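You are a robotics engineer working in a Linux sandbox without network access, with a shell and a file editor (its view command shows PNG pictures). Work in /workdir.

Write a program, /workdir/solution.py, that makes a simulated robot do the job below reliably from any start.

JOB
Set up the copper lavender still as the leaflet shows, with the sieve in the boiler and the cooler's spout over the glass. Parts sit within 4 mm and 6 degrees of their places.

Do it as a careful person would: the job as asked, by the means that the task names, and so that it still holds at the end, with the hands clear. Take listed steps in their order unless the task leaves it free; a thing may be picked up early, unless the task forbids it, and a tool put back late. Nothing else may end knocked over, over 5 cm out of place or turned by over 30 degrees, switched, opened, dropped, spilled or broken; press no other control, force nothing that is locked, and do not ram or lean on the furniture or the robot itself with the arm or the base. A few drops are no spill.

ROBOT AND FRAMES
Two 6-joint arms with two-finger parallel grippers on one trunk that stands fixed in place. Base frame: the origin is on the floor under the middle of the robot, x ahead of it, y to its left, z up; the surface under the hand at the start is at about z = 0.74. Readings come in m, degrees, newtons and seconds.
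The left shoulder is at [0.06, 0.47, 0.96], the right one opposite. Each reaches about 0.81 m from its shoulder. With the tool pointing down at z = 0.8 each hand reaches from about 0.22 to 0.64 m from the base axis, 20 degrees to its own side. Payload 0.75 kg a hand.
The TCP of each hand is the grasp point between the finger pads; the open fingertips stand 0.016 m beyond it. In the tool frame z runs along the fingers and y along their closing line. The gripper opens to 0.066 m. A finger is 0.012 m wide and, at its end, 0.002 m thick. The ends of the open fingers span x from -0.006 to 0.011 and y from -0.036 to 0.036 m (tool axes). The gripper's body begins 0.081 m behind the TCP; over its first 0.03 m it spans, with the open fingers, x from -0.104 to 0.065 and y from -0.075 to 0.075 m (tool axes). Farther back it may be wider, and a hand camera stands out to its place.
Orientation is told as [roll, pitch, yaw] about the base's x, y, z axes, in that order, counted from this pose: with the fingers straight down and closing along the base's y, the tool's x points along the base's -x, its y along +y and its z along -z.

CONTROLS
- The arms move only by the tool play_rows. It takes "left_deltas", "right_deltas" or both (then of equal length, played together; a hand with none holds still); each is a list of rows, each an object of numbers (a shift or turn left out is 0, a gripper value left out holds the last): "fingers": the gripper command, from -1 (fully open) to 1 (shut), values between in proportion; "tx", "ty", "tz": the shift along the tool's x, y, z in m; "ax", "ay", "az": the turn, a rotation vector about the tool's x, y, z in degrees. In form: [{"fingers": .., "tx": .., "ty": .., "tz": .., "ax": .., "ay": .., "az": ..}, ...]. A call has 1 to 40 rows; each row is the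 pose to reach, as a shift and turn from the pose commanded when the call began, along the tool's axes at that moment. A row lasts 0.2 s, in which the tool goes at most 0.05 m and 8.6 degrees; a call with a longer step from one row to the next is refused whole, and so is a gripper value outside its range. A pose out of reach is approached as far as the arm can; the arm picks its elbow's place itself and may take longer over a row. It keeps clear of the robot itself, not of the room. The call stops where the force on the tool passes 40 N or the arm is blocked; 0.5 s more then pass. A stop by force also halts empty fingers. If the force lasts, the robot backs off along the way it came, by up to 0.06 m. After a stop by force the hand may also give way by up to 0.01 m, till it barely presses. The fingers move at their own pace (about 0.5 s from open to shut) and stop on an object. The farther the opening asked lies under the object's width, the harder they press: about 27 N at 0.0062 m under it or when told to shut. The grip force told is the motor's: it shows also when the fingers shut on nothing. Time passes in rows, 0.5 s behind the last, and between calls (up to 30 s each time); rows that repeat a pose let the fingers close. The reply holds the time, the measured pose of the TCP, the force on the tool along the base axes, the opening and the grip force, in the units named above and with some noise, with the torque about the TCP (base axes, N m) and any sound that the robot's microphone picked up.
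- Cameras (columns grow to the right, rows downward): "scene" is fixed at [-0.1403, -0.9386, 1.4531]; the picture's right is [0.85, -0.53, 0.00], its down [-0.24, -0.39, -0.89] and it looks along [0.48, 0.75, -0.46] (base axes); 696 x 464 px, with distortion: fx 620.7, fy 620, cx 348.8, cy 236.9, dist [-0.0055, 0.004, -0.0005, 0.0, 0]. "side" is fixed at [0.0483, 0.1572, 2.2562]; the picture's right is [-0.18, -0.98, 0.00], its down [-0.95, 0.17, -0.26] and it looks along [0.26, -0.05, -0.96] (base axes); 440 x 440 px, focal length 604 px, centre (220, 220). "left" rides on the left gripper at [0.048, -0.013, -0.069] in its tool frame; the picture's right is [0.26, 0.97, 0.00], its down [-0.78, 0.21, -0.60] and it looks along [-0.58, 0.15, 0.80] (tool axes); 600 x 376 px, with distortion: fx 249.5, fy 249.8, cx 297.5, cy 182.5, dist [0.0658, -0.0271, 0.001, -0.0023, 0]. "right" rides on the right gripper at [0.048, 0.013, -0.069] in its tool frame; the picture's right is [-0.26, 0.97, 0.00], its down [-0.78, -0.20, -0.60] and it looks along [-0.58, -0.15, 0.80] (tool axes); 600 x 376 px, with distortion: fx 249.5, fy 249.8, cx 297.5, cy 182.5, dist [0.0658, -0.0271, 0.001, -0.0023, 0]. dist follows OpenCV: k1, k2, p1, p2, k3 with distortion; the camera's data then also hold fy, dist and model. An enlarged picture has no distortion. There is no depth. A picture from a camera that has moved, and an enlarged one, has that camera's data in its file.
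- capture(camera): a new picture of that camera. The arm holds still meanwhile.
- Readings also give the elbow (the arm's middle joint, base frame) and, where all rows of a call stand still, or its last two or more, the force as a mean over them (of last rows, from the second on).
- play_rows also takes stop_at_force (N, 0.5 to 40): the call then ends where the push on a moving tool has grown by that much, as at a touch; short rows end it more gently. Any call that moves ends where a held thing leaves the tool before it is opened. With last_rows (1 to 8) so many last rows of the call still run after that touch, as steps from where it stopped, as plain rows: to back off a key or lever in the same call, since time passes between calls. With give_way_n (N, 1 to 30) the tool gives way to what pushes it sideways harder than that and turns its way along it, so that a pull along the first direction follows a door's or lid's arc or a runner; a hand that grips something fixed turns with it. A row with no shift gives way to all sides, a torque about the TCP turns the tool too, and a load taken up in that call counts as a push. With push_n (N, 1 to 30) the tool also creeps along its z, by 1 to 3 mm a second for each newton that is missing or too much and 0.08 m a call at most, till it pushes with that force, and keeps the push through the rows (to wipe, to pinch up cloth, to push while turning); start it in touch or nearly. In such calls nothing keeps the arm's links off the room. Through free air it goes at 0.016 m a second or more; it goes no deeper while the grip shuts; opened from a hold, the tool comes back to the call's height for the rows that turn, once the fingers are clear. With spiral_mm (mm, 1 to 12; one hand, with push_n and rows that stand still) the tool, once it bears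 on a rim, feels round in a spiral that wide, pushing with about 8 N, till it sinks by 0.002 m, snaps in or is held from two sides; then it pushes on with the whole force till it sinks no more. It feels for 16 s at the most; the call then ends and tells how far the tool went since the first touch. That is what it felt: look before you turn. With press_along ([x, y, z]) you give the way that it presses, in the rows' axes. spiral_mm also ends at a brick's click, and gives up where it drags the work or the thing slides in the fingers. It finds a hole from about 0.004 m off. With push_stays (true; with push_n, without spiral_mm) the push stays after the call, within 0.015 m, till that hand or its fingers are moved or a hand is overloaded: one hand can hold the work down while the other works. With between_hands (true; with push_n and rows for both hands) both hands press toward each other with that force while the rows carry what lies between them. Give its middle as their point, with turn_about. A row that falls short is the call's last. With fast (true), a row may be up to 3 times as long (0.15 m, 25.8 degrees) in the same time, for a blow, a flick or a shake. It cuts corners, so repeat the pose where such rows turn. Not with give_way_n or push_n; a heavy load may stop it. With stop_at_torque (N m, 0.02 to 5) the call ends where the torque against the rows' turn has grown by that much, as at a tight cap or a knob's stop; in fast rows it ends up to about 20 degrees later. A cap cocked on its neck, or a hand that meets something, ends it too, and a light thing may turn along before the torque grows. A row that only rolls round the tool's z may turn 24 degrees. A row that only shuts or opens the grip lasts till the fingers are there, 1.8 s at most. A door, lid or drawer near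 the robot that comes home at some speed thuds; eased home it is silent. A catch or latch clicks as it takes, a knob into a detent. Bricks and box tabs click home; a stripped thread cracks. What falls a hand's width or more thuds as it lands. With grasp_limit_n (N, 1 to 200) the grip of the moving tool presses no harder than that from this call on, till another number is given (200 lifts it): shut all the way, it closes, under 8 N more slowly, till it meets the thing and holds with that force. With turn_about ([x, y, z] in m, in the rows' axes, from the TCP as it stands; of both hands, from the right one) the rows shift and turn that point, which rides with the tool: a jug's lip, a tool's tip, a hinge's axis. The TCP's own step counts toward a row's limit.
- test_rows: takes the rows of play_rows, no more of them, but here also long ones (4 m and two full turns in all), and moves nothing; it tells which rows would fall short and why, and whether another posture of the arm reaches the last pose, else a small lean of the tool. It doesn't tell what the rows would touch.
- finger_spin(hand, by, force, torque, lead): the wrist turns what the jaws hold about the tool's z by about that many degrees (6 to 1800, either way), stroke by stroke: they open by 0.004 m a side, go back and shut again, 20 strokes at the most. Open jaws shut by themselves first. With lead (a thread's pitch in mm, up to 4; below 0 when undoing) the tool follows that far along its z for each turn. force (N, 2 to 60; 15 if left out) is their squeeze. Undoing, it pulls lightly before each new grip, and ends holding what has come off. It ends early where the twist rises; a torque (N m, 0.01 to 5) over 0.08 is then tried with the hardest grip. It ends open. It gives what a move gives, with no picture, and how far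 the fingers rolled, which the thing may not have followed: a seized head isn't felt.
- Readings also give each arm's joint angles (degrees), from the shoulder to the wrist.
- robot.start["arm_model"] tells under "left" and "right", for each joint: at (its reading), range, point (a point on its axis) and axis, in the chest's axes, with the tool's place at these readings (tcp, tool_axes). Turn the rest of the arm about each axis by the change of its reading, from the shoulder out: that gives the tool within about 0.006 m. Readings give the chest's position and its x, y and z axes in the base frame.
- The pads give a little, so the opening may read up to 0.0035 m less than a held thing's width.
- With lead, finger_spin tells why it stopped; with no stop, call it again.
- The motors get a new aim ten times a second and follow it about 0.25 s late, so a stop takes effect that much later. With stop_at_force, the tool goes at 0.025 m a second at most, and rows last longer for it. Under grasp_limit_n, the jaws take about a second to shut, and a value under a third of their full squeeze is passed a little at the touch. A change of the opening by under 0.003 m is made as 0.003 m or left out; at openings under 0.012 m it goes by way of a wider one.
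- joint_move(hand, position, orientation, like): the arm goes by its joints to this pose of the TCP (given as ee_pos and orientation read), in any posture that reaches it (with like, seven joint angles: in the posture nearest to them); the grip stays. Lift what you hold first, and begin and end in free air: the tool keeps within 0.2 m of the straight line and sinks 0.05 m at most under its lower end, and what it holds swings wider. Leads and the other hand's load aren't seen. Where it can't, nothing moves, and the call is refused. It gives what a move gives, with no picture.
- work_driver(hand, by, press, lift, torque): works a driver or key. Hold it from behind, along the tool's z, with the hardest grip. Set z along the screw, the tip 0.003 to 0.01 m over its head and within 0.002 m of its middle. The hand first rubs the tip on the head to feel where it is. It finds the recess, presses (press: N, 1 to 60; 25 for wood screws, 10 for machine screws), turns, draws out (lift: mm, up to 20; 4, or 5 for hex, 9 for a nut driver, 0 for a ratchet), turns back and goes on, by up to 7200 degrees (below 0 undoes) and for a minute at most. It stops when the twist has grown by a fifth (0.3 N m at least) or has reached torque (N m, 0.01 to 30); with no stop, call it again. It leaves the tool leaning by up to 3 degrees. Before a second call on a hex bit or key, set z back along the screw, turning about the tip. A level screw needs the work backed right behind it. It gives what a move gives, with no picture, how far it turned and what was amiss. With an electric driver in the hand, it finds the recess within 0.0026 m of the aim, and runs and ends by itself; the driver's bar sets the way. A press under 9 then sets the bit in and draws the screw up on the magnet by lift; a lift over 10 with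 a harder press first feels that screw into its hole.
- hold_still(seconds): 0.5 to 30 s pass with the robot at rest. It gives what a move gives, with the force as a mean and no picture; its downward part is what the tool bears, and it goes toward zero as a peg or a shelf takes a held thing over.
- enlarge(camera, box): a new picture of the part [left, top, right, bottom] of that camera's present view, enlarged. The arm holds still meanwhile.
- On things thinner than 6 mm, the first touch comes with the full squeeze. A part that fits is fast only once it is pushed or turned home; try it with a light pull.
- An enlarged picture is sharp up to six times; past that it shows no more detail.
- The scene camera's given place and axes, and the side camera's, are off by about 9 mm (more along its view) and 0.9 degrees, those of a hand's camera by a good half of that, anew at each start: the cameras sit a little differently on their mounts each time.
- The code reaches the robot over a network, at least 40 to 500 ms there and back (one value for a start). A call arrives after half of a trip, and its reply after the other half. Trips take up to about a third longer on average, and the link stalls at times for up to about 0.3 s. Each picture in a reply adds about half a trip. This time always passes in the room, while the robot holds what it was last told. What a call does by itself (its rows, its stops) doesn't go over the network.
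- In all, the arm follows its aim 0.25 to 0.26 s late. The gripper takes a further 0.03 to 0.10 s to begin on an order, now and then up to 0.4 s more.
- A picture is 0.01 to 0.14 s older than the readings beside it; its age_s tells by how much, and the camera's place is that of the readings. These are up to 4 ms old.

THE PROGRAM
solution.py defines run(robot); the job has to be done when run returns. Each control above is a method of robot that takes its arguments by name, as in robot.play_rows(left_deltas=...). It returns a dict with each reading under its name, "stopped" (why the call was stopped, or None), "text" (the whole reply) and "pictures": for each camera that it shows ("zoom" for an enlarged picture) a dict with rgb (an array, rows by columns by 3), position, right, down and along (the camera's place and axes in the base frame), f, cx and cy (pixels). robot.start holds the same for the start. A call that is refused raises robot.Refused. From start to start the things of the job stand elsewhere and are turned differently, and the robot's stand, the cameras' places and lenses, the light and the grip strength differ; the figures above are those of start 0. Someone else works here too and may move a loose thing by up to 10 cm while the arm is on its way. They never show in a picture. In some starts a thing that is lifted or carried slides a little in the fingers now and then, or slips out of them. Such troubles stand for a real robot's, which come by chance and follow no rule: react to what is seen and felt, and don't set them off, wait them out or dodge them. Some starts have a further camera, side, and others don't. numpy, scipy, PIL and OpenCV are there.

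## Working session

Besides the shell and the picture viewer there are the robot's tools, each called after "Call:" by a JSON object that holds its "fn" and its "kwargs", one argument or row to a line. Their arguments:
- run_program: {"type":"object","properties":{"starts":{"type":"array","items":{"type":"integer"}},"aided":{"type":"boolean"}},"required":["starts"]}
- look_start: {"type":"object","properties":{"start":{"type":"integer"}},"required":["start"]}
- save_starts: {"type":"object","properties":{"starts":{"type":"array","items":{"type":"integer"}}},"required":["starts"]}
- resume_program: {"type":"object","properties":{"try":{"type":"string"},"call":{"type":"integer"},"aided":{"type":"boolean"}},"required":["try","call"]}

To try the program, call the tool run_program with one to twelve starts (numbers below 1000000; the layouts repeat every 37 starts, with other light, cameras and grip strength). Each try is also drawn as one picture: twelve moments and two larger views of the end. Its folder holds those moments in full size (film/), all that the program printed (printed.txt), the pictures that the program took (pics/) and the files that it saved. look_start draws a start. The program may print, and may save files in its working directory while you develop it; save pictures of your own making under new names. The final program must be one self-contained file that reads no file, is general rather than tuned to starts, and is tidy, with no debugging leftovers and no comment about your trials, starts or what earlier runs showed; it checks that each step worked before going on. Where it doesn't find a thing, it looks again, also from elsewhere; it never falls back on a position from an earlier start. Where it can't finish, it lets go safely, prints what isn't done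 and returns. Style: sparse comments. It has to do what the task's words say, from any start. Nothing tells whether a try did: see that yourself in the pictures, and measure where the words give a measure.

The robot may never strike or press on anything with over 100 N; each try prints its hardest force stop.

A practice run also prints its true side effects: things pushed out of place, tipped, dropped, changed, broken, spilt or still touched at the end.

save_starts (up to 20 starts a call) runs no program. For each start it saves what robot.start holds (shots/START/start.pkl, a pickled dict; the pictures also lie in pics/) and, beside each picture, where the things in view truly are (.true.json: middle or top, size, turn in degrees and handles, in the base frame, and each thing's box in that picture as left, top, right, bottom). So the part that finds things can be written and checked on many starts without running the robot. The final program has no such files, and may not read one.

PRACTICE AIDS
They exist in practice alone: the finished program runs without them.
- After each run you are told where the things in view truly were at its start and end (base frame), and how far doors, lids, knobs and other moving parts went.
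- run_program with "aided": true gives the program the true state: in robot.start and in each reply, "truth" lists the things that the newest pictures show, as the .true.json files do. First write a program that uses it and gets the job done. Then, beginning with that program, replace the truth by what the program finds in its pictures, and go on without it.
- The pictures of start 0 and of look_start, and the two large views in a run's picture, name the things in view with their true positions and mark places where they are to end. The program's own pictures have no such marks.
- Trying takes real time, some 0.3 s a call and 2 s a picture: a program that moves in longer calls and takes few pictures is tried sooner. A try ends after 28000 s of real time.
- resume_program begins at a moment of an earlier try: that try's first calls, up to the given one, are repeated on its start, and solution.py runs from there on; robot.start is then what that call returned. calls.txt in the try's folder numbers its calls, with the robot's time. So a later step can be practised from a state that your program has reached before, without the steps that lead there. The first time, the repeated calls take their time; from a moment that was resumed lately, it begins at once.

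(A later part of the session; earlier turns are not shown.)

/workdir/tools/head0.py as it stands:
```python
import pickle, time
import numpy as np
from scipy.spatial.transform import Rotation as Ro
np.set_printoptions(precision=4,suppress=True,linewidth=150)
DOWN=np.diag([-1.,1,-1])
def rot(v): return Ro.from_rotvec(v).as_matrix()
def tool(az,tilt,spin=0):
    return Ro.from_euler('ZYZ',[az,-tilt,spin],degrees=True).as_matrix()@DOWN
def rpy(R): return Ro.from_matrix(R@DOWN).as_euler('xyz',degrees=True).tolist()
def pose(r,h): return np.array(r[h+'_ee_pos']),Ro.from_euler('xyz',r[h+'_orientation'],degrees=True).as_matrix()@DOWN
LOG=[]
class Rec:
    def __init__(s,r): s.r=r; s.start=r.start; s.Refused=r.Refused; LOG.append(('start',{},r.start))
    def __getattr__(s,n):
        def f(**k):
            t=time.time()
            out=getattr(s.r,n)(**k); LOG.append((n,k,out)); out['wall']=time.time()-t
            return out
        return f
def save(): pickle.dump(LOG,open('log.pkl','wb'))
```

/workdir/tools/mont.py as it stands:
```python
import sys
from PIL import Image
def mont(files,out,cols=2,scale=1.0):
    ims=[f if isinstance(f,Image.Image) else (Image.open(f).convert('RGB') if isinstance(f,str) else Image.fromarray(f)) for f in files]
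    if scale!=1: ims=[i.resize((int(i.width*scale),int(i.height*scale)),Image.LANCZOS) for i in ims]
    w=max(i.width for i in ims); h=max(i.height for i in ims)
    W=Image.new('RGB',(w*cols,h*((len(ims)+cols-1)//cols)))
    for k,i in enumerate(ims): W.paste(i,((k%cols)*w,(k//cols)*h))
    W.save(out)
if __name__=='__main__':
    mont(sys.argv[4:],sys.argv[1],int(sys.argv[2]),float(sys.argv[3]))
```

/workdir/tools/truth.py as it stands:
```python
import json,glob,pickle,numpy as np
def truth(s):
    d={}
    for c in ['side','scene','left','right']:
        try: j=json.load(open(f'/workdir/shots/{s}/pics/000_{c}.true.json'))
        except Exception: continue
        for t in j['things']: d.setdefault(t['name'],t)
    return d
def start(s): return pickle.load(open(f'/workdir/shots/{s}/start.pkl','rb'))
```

```bash
cd /workdir; grep -v -E "^right_|^chest" runs/004_start0/printed.txt | head -64 | cut -c1-260; P=runs/004_start0/pics; python3 tools/mont.py view/a.png 2 1.1 $P/002_left.png $P/023_zoom.png $P/025_left.png $P/026_scene.png $P/028_left.png $P/029_scene.png
```

```text
t: 2.4
left_ee_pos: [0.3996, 0.2207, 0.9774]
left_orientation: [0.0, -9.3, -35.0]
left_contact_force: [0.4, 0.1, 1.4]
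left_torque: [0.03, 0.07, 0.02]
left_gripper_width: 0.066
left_grasp_force: 0.1
left_joint angles: [36.4, 7.5, 0.0, 96.9, -0.3, 66.3, 1.4]
left_elbow: [0.1389, 0.4121, 1.2501]
taken 0.5382447242736816 ['left']
t: 3.5
left_ee_pos: [0.405, 0.2162, 0.9397]
left_orientation: [0.0, -9.4, -35.0]
left_contact_force: [0.8, -0.5, 1.3]
left_torque: [0.05, 0.07, 0.02]
left_gripper_width: 0.066
left_grasp_force: 0.0
left_joint angles: [36.4, 10.9, 0.0, 99.9, -0.2, 59.8, 1.5]
left_elbow: [0.1529, 0.402, 1.2431]
left joints allow a turn about the tool's z of: [170.0, -170.0]
left hand would fall short: row 2 (row 2: joint 2 at its end (1 is at the shoulder); short by 0.307 m and 0.0 degrees; no clear posture reaches the last pose from here) 0.11957812309265137 []
t: 5.1
left_ee_pos: [0.4051, 0.2162, 0.9389]
left_orientation: [0.0, -9.4, -35.0]
left_contact_force: [0.9, -0.6, 0.8]
left_mean force: [0.43, -0.11, 1.18]
left_torque: [0.04, 0.08, 0.01]
left_gripper_width: 0.066
left_grasp_force: 0.0
left_joint angles: [36.4, 11.0, 0.0, 100.0, -0.2, 59.7, 1.5]
left_elbow: [0.153, 0.4011, 1.243]
5.9 [0.4051, 0.2163, 0.9387] [0.0, -9.4, -35.0] [0.4, -0.1, 1.5] 0.7938151359558105 []
6.7 [0.4055, 0.2171, 0.9387] [0.0, -9.4, -35.0] [0.9, -0.1, 1.2] 0.5511531829833984 []
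7.5 [0.4057, 0.2178, 0.938] [0.0, -9.4, -35.0] [0.4, -0.6, 2.1] 0.5633530616760254 []
8.2 [0.4065, 0.2185, 0.9378] [0.0, -9.4, -34.9] [0.5, -0.2, 1.4] 0.5598878860473633 []
9.0 [0.4072, 0.2198, 0.9375] [0.1, -9.4, -34.9] [-0.4, 0.0, 1.1] 0.5650415420532227 []
9.8 [0.4078, 0.2209, 0.9373] [0.1, -9.4, -34.9] [0.3, -0.2, 1.1] 0.5602521896362305 []
10.6 [0.4084, 0.2219, 0.9371] [0.1, -9.3, -35.0] [1.4, -1.0, 1.5] 0.5606577396392822 []
11.4 [0.4085, 0.2223, 0.937] [0.1, -9.3, -34.9] [1.1, -0.6, 0.0] 0.8393459320068359 []
12.2 [0.4082, 0.222, 0.9368] [0.1, -9.3, -34.9] [-0.7, 0.5, 0.2] 0.5667047500610352 []
13.0 [0.408, 0.2217, 0.9368] [0.1, -9.3, -34.9] [-0.2, 0.7, 0.4] 0.6050901412963867 []
13.8 [0.4073, 0.2209, 0.9366] [0.0, -9.3, -34.9] [-0.5, 1.3, -0.3] 0.5753371715545654 []
14.6 [0.4063, 0.2195, 0.9367] [0.0, -9.2, -34.9] [-0.9, 0.5, 1.2] 0.5492062568664551 []
15.3 [0.4056, 0.2187, 0.9365] [0.0, -9.2, -34.9] [-0.4, 0.6, 0.6] 0.5690164566040039 []
16.1 [0.4051, 0.2181, 0.9364] [0.0, -9.2, -34.9] [-1.1, 0.6, 0.4] 0.5541322231292725 []
2.04 times; it has an f, cx and cy of its own 0.6961333751678467 ['zoom']
t: 17.6
left_ee_pos: [0.4954, 0.1048, 0.9097]
left_orientation: [-0.1, -33.1, -39.7]
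left_contact_force: [-2.7, 2.8, 0.4]
left_torque: [0.07, 0.07, 0.02]
left_gripper_width: 0.066
left_grasp_force: 0.1
left_joint angles: [40.0, 26.4, 0.0, 88.3, 0.0, 32.2, 0.2]
left_elbow: [0.203, 0.3502, 1.202]
t: 20.8
left_ee_pos: [0.4969, 0.1025, 0.9108]
left_orientation: [-6.5, 33.3, 128.0]
left_contact_force: [-2.1, 1.2, 0.1]
left_torque: [0.06, 0.09, 0.02]
left_gripper_width: 0.066
left_grasp_force: 0.0
left_joint angles: [40.0, 26.5, 0.0, 88.2, 0.1, 31.4, 169.9]
left_elbow: [0.203, 0.3502, 1.202]
```

View /workdir/view/a.png

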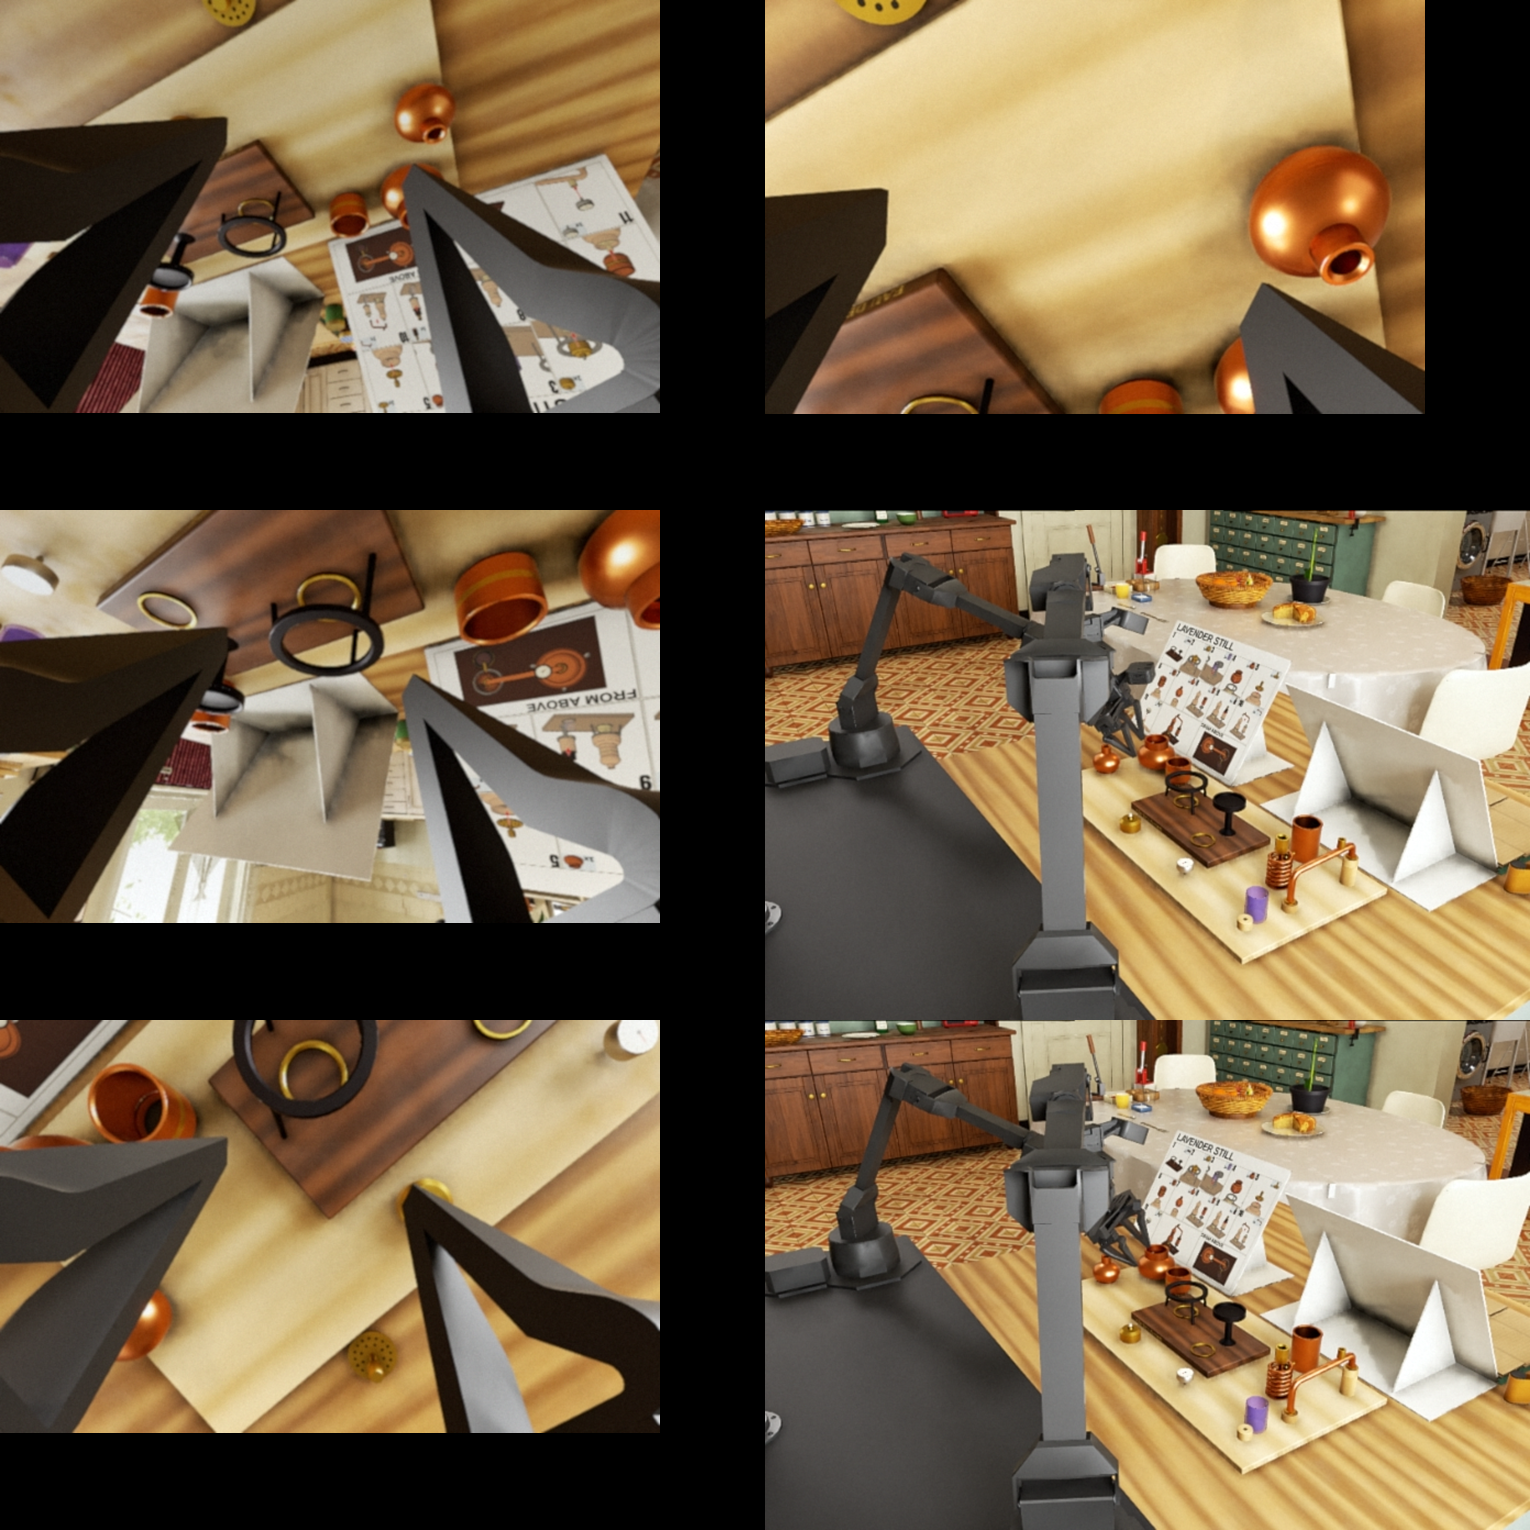

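```bash
cd /workdir; cat tools/head0.py > solution.py; cat >> solution.py <<'E'
def project(p,X):
    d=np.array(X)-p['position']; z=d@p['along']
    return p['cx']+p['f']*(d@p['right'])/z, p['cy']+p['f']*(d@p['down'])/z, z
def run(robot):
    robot=Rec(robot)
    try:
        st=robot.start
        T={t['name']:t for t in st['truth']} if isinstance(st['truth'],list) else st['truth']
        print(list(T))
        robot.joint_move(hand='left',position=[0.30,0.62,1.1],orientation=rpy(tool(30,0)))
        robot.joint_move(hand='right',position=[0.30,-0.62,1.1],orientation=rpy(tool(-30,0)))
        for cam in ['scene','side']:
            r=robot.capture(camera=cam)
            for t in r['truth']: T[t['name']]=t
            p=r['pictures'][cam]; H,W=p['rgb'].shape[:2]
            for n,t in T.items():
                if 'leaflet' in n: continue
                u,v,z=project(p,t['centre'])
                h=max(H/6,max(t['size'])*p['f']/z*(1.25 if 'st' in n[:2] or n[0]!='l' else 0.75)); h=min(h,H-2); w=h*W/H
                u=np.clip(u,w/2,W-w/2); v=np.clip(v,h/2,H-h/2)
                r=robot.enlarge(camera=cam,box=[int(u-w/2),int(v-h/2),int(u+w/2),int(v+h/2)]); r['name']=n
    finally: save()
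E
```

```text
(no output)
```

Call:
{"fn": "run_program", "kwargs": {
  "starts": [0,2,8,15,19,27],
  "aided": true
}}

```text
start 0: the program ran to its end; ended at 7 s after 28 calls; force stops 0; side effects: none; picture: runs/005_start0/film.png
truly, at the start (base frame, m): spirit burner middle [0.444, 0.043, 0.769], turned -78.0 degrees; boiler middle [0.645, 0.255, 0.784], turned -90.0 degrees; sieve middle [0.363, 0.164, 0.757], turned -142.0 degrees; column middle [0.64, 0.16, 0.775], turned 109.0 degrees; onion head middle [0.532, 0.291, 0.782], turned 179.0 degrees; cooler middle [0.647, -0.21, 0.788], turned -90.0 degrees; cooling coil middle [0.562, -0.248, 0.799], turned 35.0 degrees; swan neck middle [0.598, -0.31, 0.802], turned -180.0 degrees; thermometer middle [0.443, -0.141, 0.765], turned -46.0 degrees; collecting glass middle [0.47, -0.296, 0.776], turned -168.0 degrees; still stand middle [0.56, -0.02, 0.795], turned -90.0 degrees; lavender still board middle [0.55, -0.02, 0.772], turned -90.0 degrees
truly, at the end (base frame, m): spirit burner middle [0.444, 0.043, 0.769], turned -78.0 degrees; boiler middle [0.645, 0.255, 0.784], turned -90.0 degrees; sieve middle [0.363, 0.164, 0.757], turned -142.0 degrees; column middle [0.64, 0.16, 0.775], turned 109.0 degrees; onion head middle [0.532, 0.291, 0.782], turned 179.0 degrees; cooler middle [0.647, -0.21, 0.788], turned -90.0 degrees; cooling coil middle [0.562, -0.248, 0.799], turned 35.0 degrees; swan neck middle [0.598, -0.31, 0.802], turned -180.0 degrees; thermometer middle [0.443, -0.141, 0.765], turned -46.0 degrees; collecting glass middle [0.47, -0.296, 0.776], turned -168.0 degrees
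['spirit burner', 'boiler', 'sieve', 'column', 'onion head', 'cooler', 'cooling coil', 'swan neck', 'thermometer', 'collecting glass', 'still stand', 'lavender still board']

start 2: the program ran to its end; ended at 14 s after 28 calls; force stops 0; side effects: none; picture: runs/005_start2/film.png
truly, at the start (base frame, m): spirit burner middle [0.395, -0.065, 0.769], turned 28.0 degrees; boiler middle [0.624, 0.34, 0.779], turned -23.0 degrees; sieve middle [0.407, 0.037, 0.769], turned 93.0 degrees; column middle [0.405, 0.378, 0.768], turned 1.0 degrees; onion head middle [0.522, 0.403, 0.764], turned -71.0 degrees; cooler middle [0.647, -0.21, 0.788], turned -90.0 degrees; cooling coil middle [0.545, -0.21, 0.799], turned -90.0 degrees; swan neck middle [0.598, -0.31, 0.802], turned -180.0 degrees; thermometer middle [0.337, -0.159, 0.753], turned 83.0 degrees; collecting glass middle [0.462, -0.255, 0.776], turned 102.0 degrees; still stand middle [0.56, -0.02, 0.795], turned -90.0 degrees; lavender still board middle [0.55, -0.02, 0.772], turned -90.0 degrees
truly, at the end (base frame, m): spirit burner middle [0.395, -0.065, 0.769], turned 28.0 degrees; boiler middle [0.624, 0.34, 0.779], turned -23.0 degrees; sieve middle [0.407, 0.037, 0.769], turned 93.0 degrees; column middle [0.405, 0.378, 0.768], turned 1.0 degrees; onion head middle [0.522, 0.403, 0.764], turned -71.0 degrees; cooler middle [0.647, -0.21, 0.788], turned -90.0 degrees; cooling coil middle [0.545, -0.21, 0.799], turned -90.0 degrees; swan neck middle [0.598, -0.31, 0.802], turned -180.0 degrees; thermometer middle [0.337, -0.159, 0.753], turned 83.0 degrees; collecting glass middle [0.462, -0.255, 0.776], turned 102.0 degrees
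['spirit burner', 'boiler', 'sieve', 'column', 'onion head', 'cooler', 'cooling coil', 'swan neck', 'thermometer', 'collecting glass', 'still stand', 'lavender still board']

start 8: the program ran to its end; ended at 10 s after 28 calls; force stops 0; side effects: none; picture: runs/005_start8/film.png
truly, at the start (base frame, m): spirit burner middle [0.368, 0.011, 0.757], turned -69.0 degrees; boiler middle [0.664, 0.243, 0.784], turned -90.0 degrees; sieve middle [0.336, 0.091, 0.757], turned 151.0 degrees; column middle [0.547, 0.183, 0.775], turned -95.0 degrees; onion head middle [0.541, 0.273, 0.782], turned -32.0 degrees; cooler middle [0.629, -0.222, 0.788], turned 94.0 degrees; cooling coil middle [0.548, -0.231, 0.799], turned 71.0 degrees; swan neck middle [0.598, -0.31, 0.802], turned -180.0 degrees; thermometer middle [0.445, -0.148, 0.765], turned -154.0 degrees; collecting glass middle [0.418, 0.099, 0.776], turned -85.0 degrees; still stand middle [0.56, -0.02, 0.795], turned -90.0 degrees; lavender still board middle [0.55, -0.02, 0.772], turned -90.0 degrees
truly, at the end (base frame, m): spirit burner middle [0.368, 0.011, 0.757], turned -69.0 degrees; boiler middle [0.664, 0.243, 0.784], turned -90.0 degrees; sieve middle [0.336, 0.091, 0.757], turned 151.0 degrees; column middle [0.547, 0.183, 0.775], turned -95.0 degrees; onion head middle [0.541, 0.273, 0.782], turned -32.0 degrees; cooler middle [0.629, -0.222, 0.788], turned 94.0 degrees; cooling coil middle [0.548, -0.231, 0.799], turned 71.0 degrees; swan neck middle [0.598, -0.31, 0.802], turned -180.0 degrees; thermometer middle [0.445, -0.148, 0.765], turned -154.0 degrees; collecting glass middle [0.418, 0.099, 0.776], turned -85.0 degrees
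['spirit burner', 'boiler', 'sieve', 'column', 'onion head', 'cooler', 'cooling coil', 'swan neck', 'thermometer', 'collecting glass', 'still stand', 'lavender still board']

start 15: the program ran to its end; ended at 19 s after 28 calls; force stops 0; side effects: none; picture: runs/005_start15/film.png
truly, at the start (base frame, m): spirit burner middle [0.367, 0.153, 0.757], turned -154.0 degrees; boiler middle [0.666, 0.127, 0.784], turned -93.0 degrees; sieve middle [0.439, -0.026, 0.769], turned -51.0 degrees; column middle [0.548, 0.119, 0.775], turned 55.0 degrees; onion head middle [0.467, 0.217, 0.782], turned 148.0 degrees; cooler middle [0.603, -0.332, 0.788], turned 2.0 degrees; cooling coil middle [0.693, -0.193, 0.799], turned 0.0 degrees; swan neck middle [0.597, -0.41, 0.802], turned 180.0 degrees; thermometer middle [0.331, -0.339, 0.753], turned -10.0 degrees; collecting glass middle [0.472, -0.345, 0.776], turned -169.0 degrees; still stand middle [0.56, -0.12, 0.795], turned -90.0 degrees; lavender still board middle [0.55, -0.12, 0.772], turned -90.0 degrees
truly, at the end (base frame, m): spirit burner middle [0.367, 0.153, 0.757], turned -154.0 degrees; boiler middle [0.666, 0.127, 0.784], turned -93.0 degrees; sieve middle [0.439, -0.026, 0.769], turned -51.0 degrees; column middle [0.548, 0.119, 0.775], turned 55.0 degrees; onion head middle [0.467, 0.217, 0.782], turned 148.0 degrees; cooler middle [0.603, -0.332, 0.788], turned 2.0 degrees; cooling coil middle [0.693, -0.193, 0.799], turned 0.0 degrees; swan neck middle [0.597, -0.41, 0.802], turned 180.0 degrees; thermometer middle [0.331, -0.339, 0.753], turned -10.0 degrees; collecting glass middle [0.472, -0.345, 0.776], turned -169.0 degrees
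['spirit burner', 'boiler', 'sieve', 'column', 'onion head', 'cooler', 'cooling coil', 'swan neck', 'thermometer', 'collecting glass', 'still stand', 'lavender still board']

start 19: the program ran to its end; ended at 16 s after 28 calls; force stops 0; side effects: none; picture: runs/005_start19/film.png
truly, at the start (base frame, m): spirit burner middle [0.347, -0.07, 0.757], turned 159.0 degrees; boiler middle [0.376, 0.325, 0.781], turned 130.0 degrees; sieve middle [0.438, 0.068, 0.769], turned -60.0 degrees; column middle [0.59, 0.163, 0.775], turned -90.0 degrees; onion head middle [0.569, 0.298, 0.782], turned 18.0 degrees; cooler middle [0.647, -0.21, 0.788], turned -90.0 degrees; cooling coil middle [0.552, -0.254, 0.799], turned -60.0 degrees; swan neck middle [0.597, -0.31, 0.802], turned 180.0 degrees; thermometer middle [0.354, -0.284, 0.753], turned -116.0 degrees; collecting glass middle [0.433, -0.269, 0.776], turned -175.0 degrees; still stand middle [0.56, -0.02, 0.795], turned -90.0 degrees; lavender still board middle [0.55, -0.02, 0.772], turned -90.0 degrees
truly, at the end (base frame, m): spirit burner middle [0.347, -0.07, 0.757], turned 159.0 degrees; boiler middle [0.376, 0.325, 0.781], turned 130.0 degrees; sieve middle [0.438, 0.068, 0.769], turned -60.0 degrees; column middle [0.59, 0.163, 0.775], turned -90.0 degrees; onion head middle [0.569, 0.298, 0.782], turned 18.0 degrees; cooler middle [0.647, -0.21, 0.788], turned -90.0 degrees; cooling coil middle [0.552, -0.254, 0.799], turned -60.0 degrees; swan neck middle [0.597, -0.31, 0.802], turned 180.0 degrees; thermometer middle [0.354, -0.284, 0.753], turned -116.0 degrees; collecting glass middle [0.433, -0.269, 0.776], turned -175.0 degrees
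['spirit burner', 'boiler', 'sieve', 'column', 'onion head', 'cooler', 'cooling coil', 'swan neck', 'thermometer', 'collecting glass', 'still stand', 'lavender still board']

start 27: the program ran to its end; ended at 10 s after 28 calls; force stops 0; side effects: none; picture: runs/005_start27/film.png
truly, at the start (base frame, m): spirit burner middle [0.411, 0.068, 0.769], turned -60.0 degrees; boiler middle [0.645, 0.205, 0.784], turned -90.0 degrees; sieve middle [0.429, -0.091, 0.769], turned 20.0 degrees; column middle [0.542, 0.175, 0.775], turned -77.0 degrees; onion head middle [0.525, 0.345, 0.764], turned 16.0 degrees; cooler middle [0.534, -0.257, 0.788], turned -96.0 degrees; cooling coil middle [0.526, -0.466, 0.761], turned 178.0 degrees; swan neck middle [0.597, -0.36, 0.802], turned 180.0 degrees; thermometer middle [0.366, -0.173, 0.755], turned -94.0 degrees; collecting glass middle [0.438, -0.297, 0.776], turned 8.0 degrees; still stand middle [0.56, -0.07, 0.795], turned -90.0 degrees; lavender still board middle [0.55, -0.07, 0.772], turned -90.0 degrees
truly, at the end (base frame, m): spirit burner middle [0.411, 0.068, 0.769], turned -60.0 degrees; boiler middle [0.645, 0.205, 0.784], turned -90.0 degrees; sieve middle [0.429, -0.091, 0.769], turned 20.0 degrees; column middle [0.542, 0.175, 0.775], turned -77.0 degrees; onion head middle [0.525, 0.345, 0.764], turned 16.0 degrees; cooler middle [0.534, -0.257, 0.788], turned -96.0 degrees; cooling coil middle [0.526, -0.466, 0.761], turned 178.0 degrees; swan neck middle [0.597, -0.36, 0.802], turned 180.0 degrees; thermometer middle [0.366, -0.173, 0.755], turned -94.0 degrees; collecting glass middle [0.438, -0.297, 0.776], turned 8.0 degrees
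['spirit burner', 'boiler', 'sieve', 'column', 'onion head', 'cooler', 'cooling coil', 'swan neck', 'thermometer', 'collecting glass', 'still stand', 'lavender still board']
```

```bash
cd /workdir; ls runs
```

```text
003_start0
004_start0
005_start0
005_start15
005_start19
005_start2
005_start27
005_start8
```

```bash
cd /workdir; cat > tools/zooms.py <<'E'
import pickle,numpy as np,cv2,sys
sys.path.insert(0,'/workdir/tools')
from mont import mont
from truth import truth
def zooms(s):
    L=pickle.load(open(f'/workdir/runs/005_start{s}/log.pkl','rb')); out={}
    for n,k,r in L:
        if n=='enlarge': out[k['camera'],r['name']]=r['pictures']['zoom']
        if n=='capture': out[k['camera'],'full']=r['pictures'][k['camera']]
    return out
def project(p,X):
    d=np.array(X)-p['position']; z=d@p['along']
    return p['cx']+p['f']*(d@p['right'])/z, p['cy']+p['f']*(d@p['down'])/z, z
if __name__=='__main__':
    ims=[]
    for s,c,n in [(8,'scene','spirit burner'),(19,'scene','spirit burner'),(8,'scene','sieve'),(19,'scene','sieve'),(8,'scene','boiler'),(19,'scene','boiler'),(15,'scene','boiler'),(0,'side','boiler'),(8,'scene','column'),(15,'scene','column'),(2,'scene','column'),(2,'side','column'),(8,'scene','onion head'),(27,'scene','onion head'),(27,'side','onion head'),(2,'side','onion head'),(19,'scene','thermometer'),(15,'scene','thermometer'),(27,'scene','thermometer'),(19,'scene','collecting glass')]:
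        p=zooms(s)[c,n]; t=truth(s)[n]; u,v,z=project(p,t['centre']); h=(max(t['size'])*0.6+0.018)*p['f']/z
        M=np.array([[2*h/400,0,u-h],[0,2*h/400,v-h]])
        ims.append(cv2.warpAffine(p['rgb'],M,(400,400),flags=cv2.INTER_CUBIC|cv2.WARP_INVERSE_MAP))
    mont(ims,'view/a.png',4)
E
python3 tools/zooms.py
```

```text
(no output)
```

View /workdir/view/a.png

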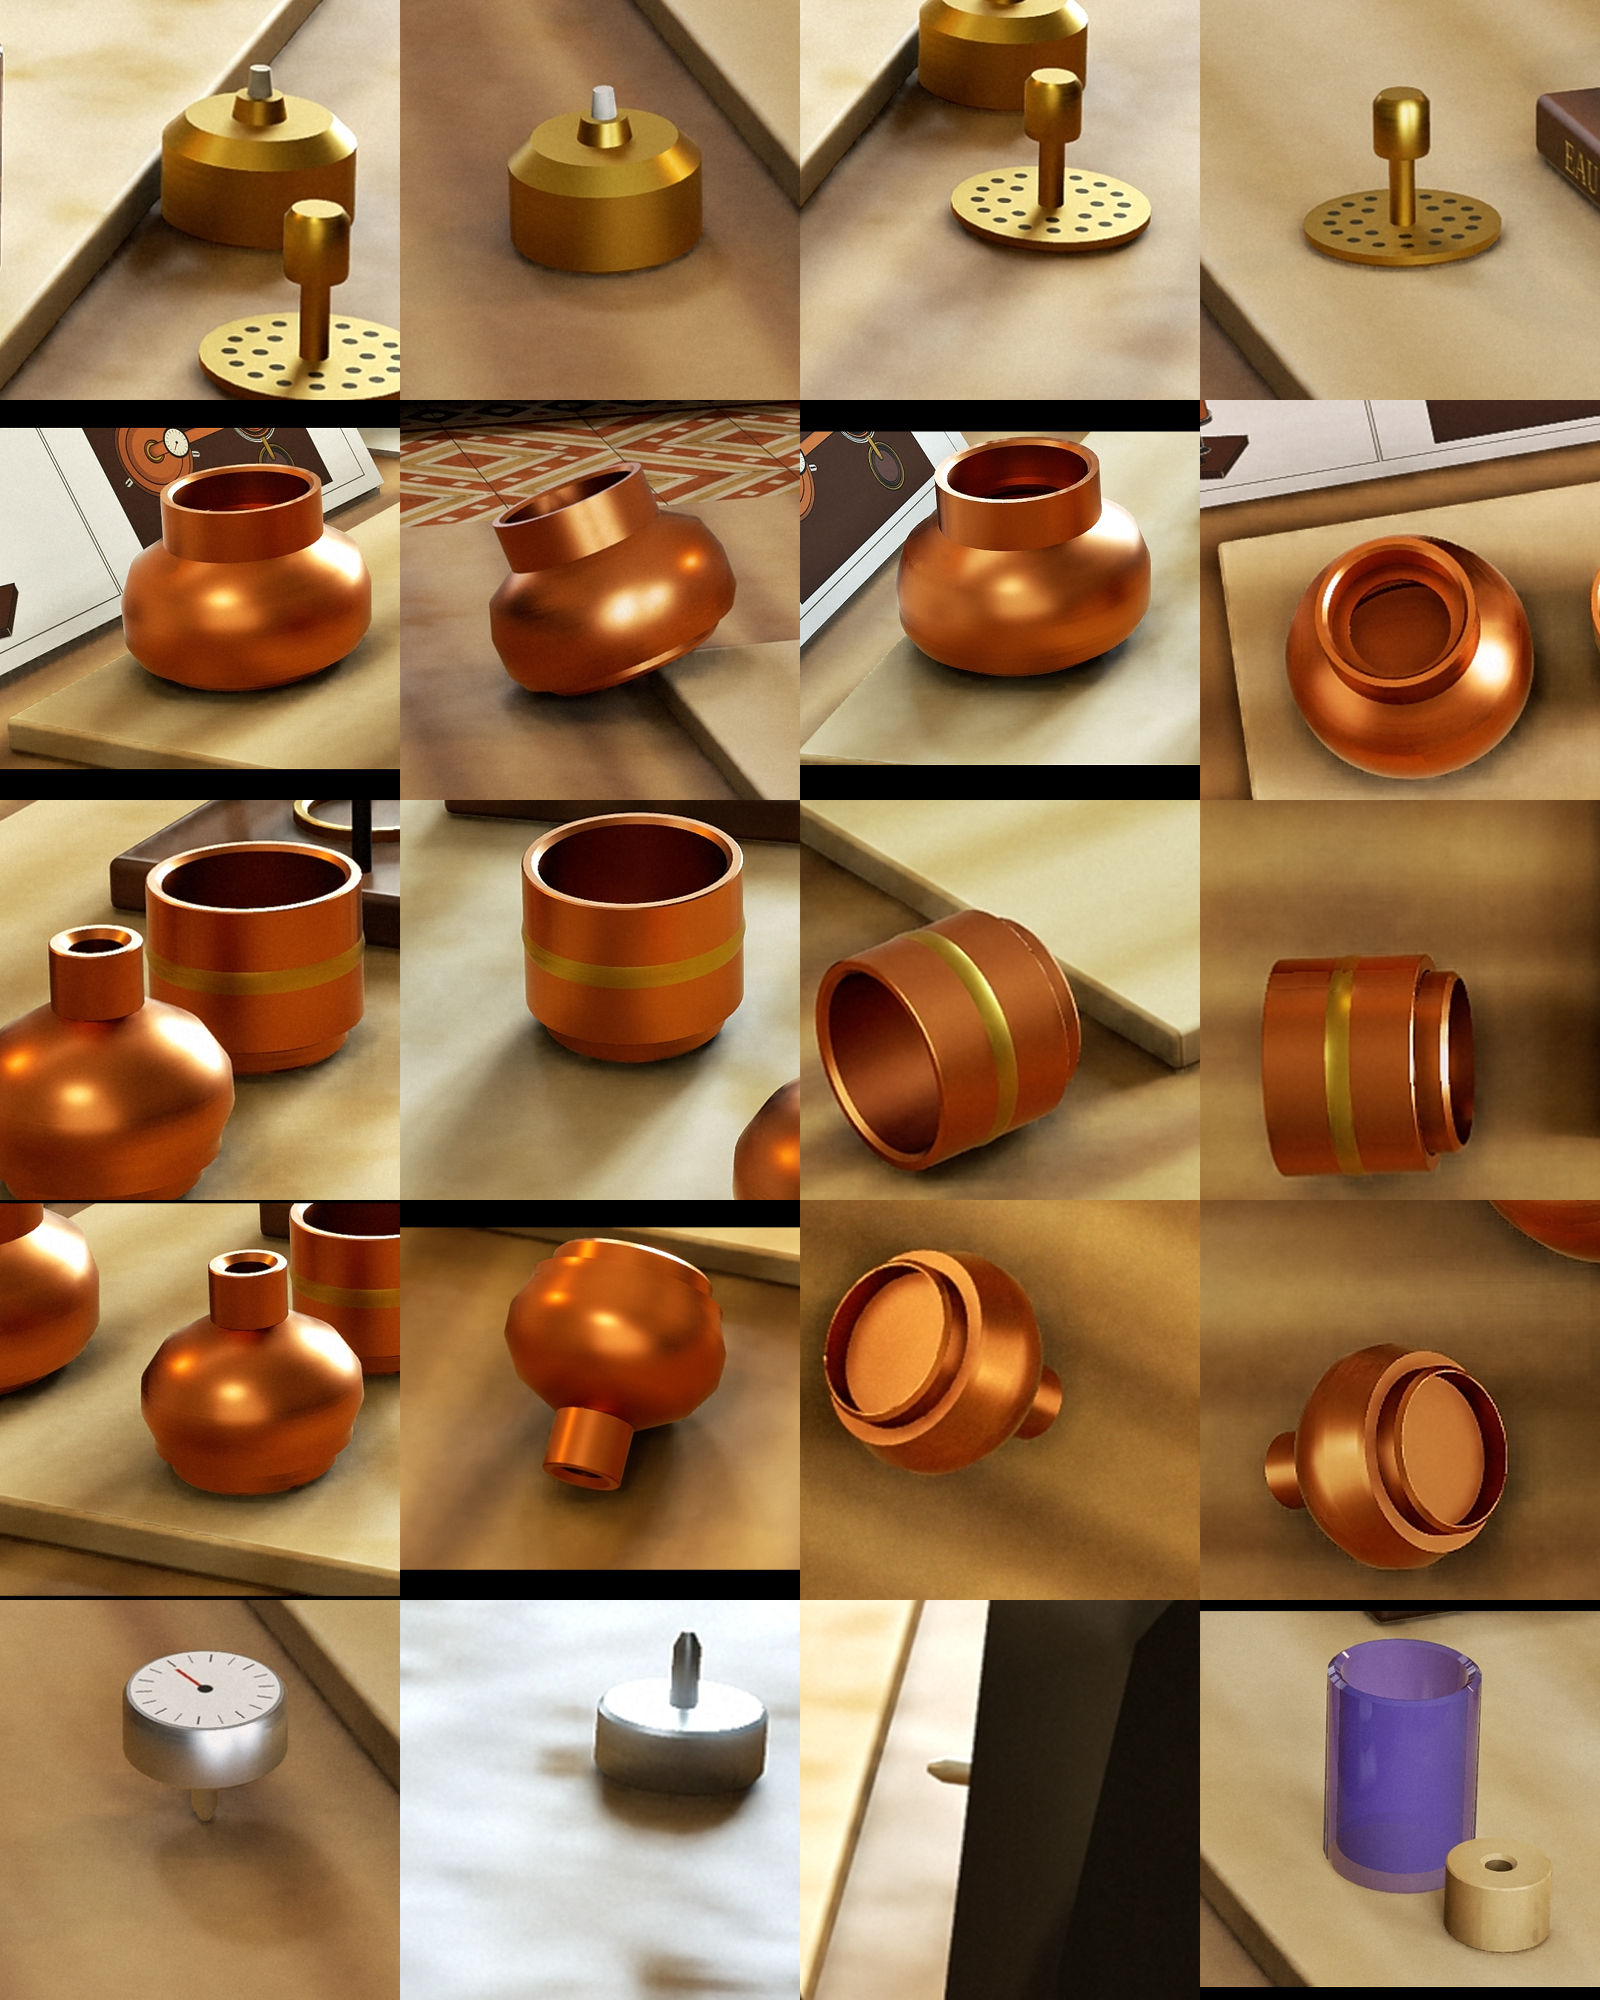

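```bash
cd /workdir; python3 - <<'E'
import sys; sys.path.insert(0,'tools')
from zooms import *
ims=[]
for s,c,n in [(19,'scene','cooler'),(15,'scene','cooler'),(0,'side','cooler'),(19,'scene','cooling coil'),(27,'scene','cooling coil'),(27,'side','cooling coil'),(19,'scene','swan neck'),(19,'scene','still stand'),(0,'side','still stand')]:
    p=zooms(s)[c,n]; t=truth(s)[n]; u,v,z=project(p,t['centre']); h=(max(t['size'])*0.5+0.015)*p['f']/z
    M=np.array([[2*h/520,0,u-h],[0,2*h/520,v-h]])
    ims.append(cv2.warpAffine(p['rgb'],M,(520,520),flags=cv2.INTER_CUBIC|cv2.WARP_INVERSE_MAP))
mont(ims,'view/a.png',3)
E
```

```text
(no output)
```

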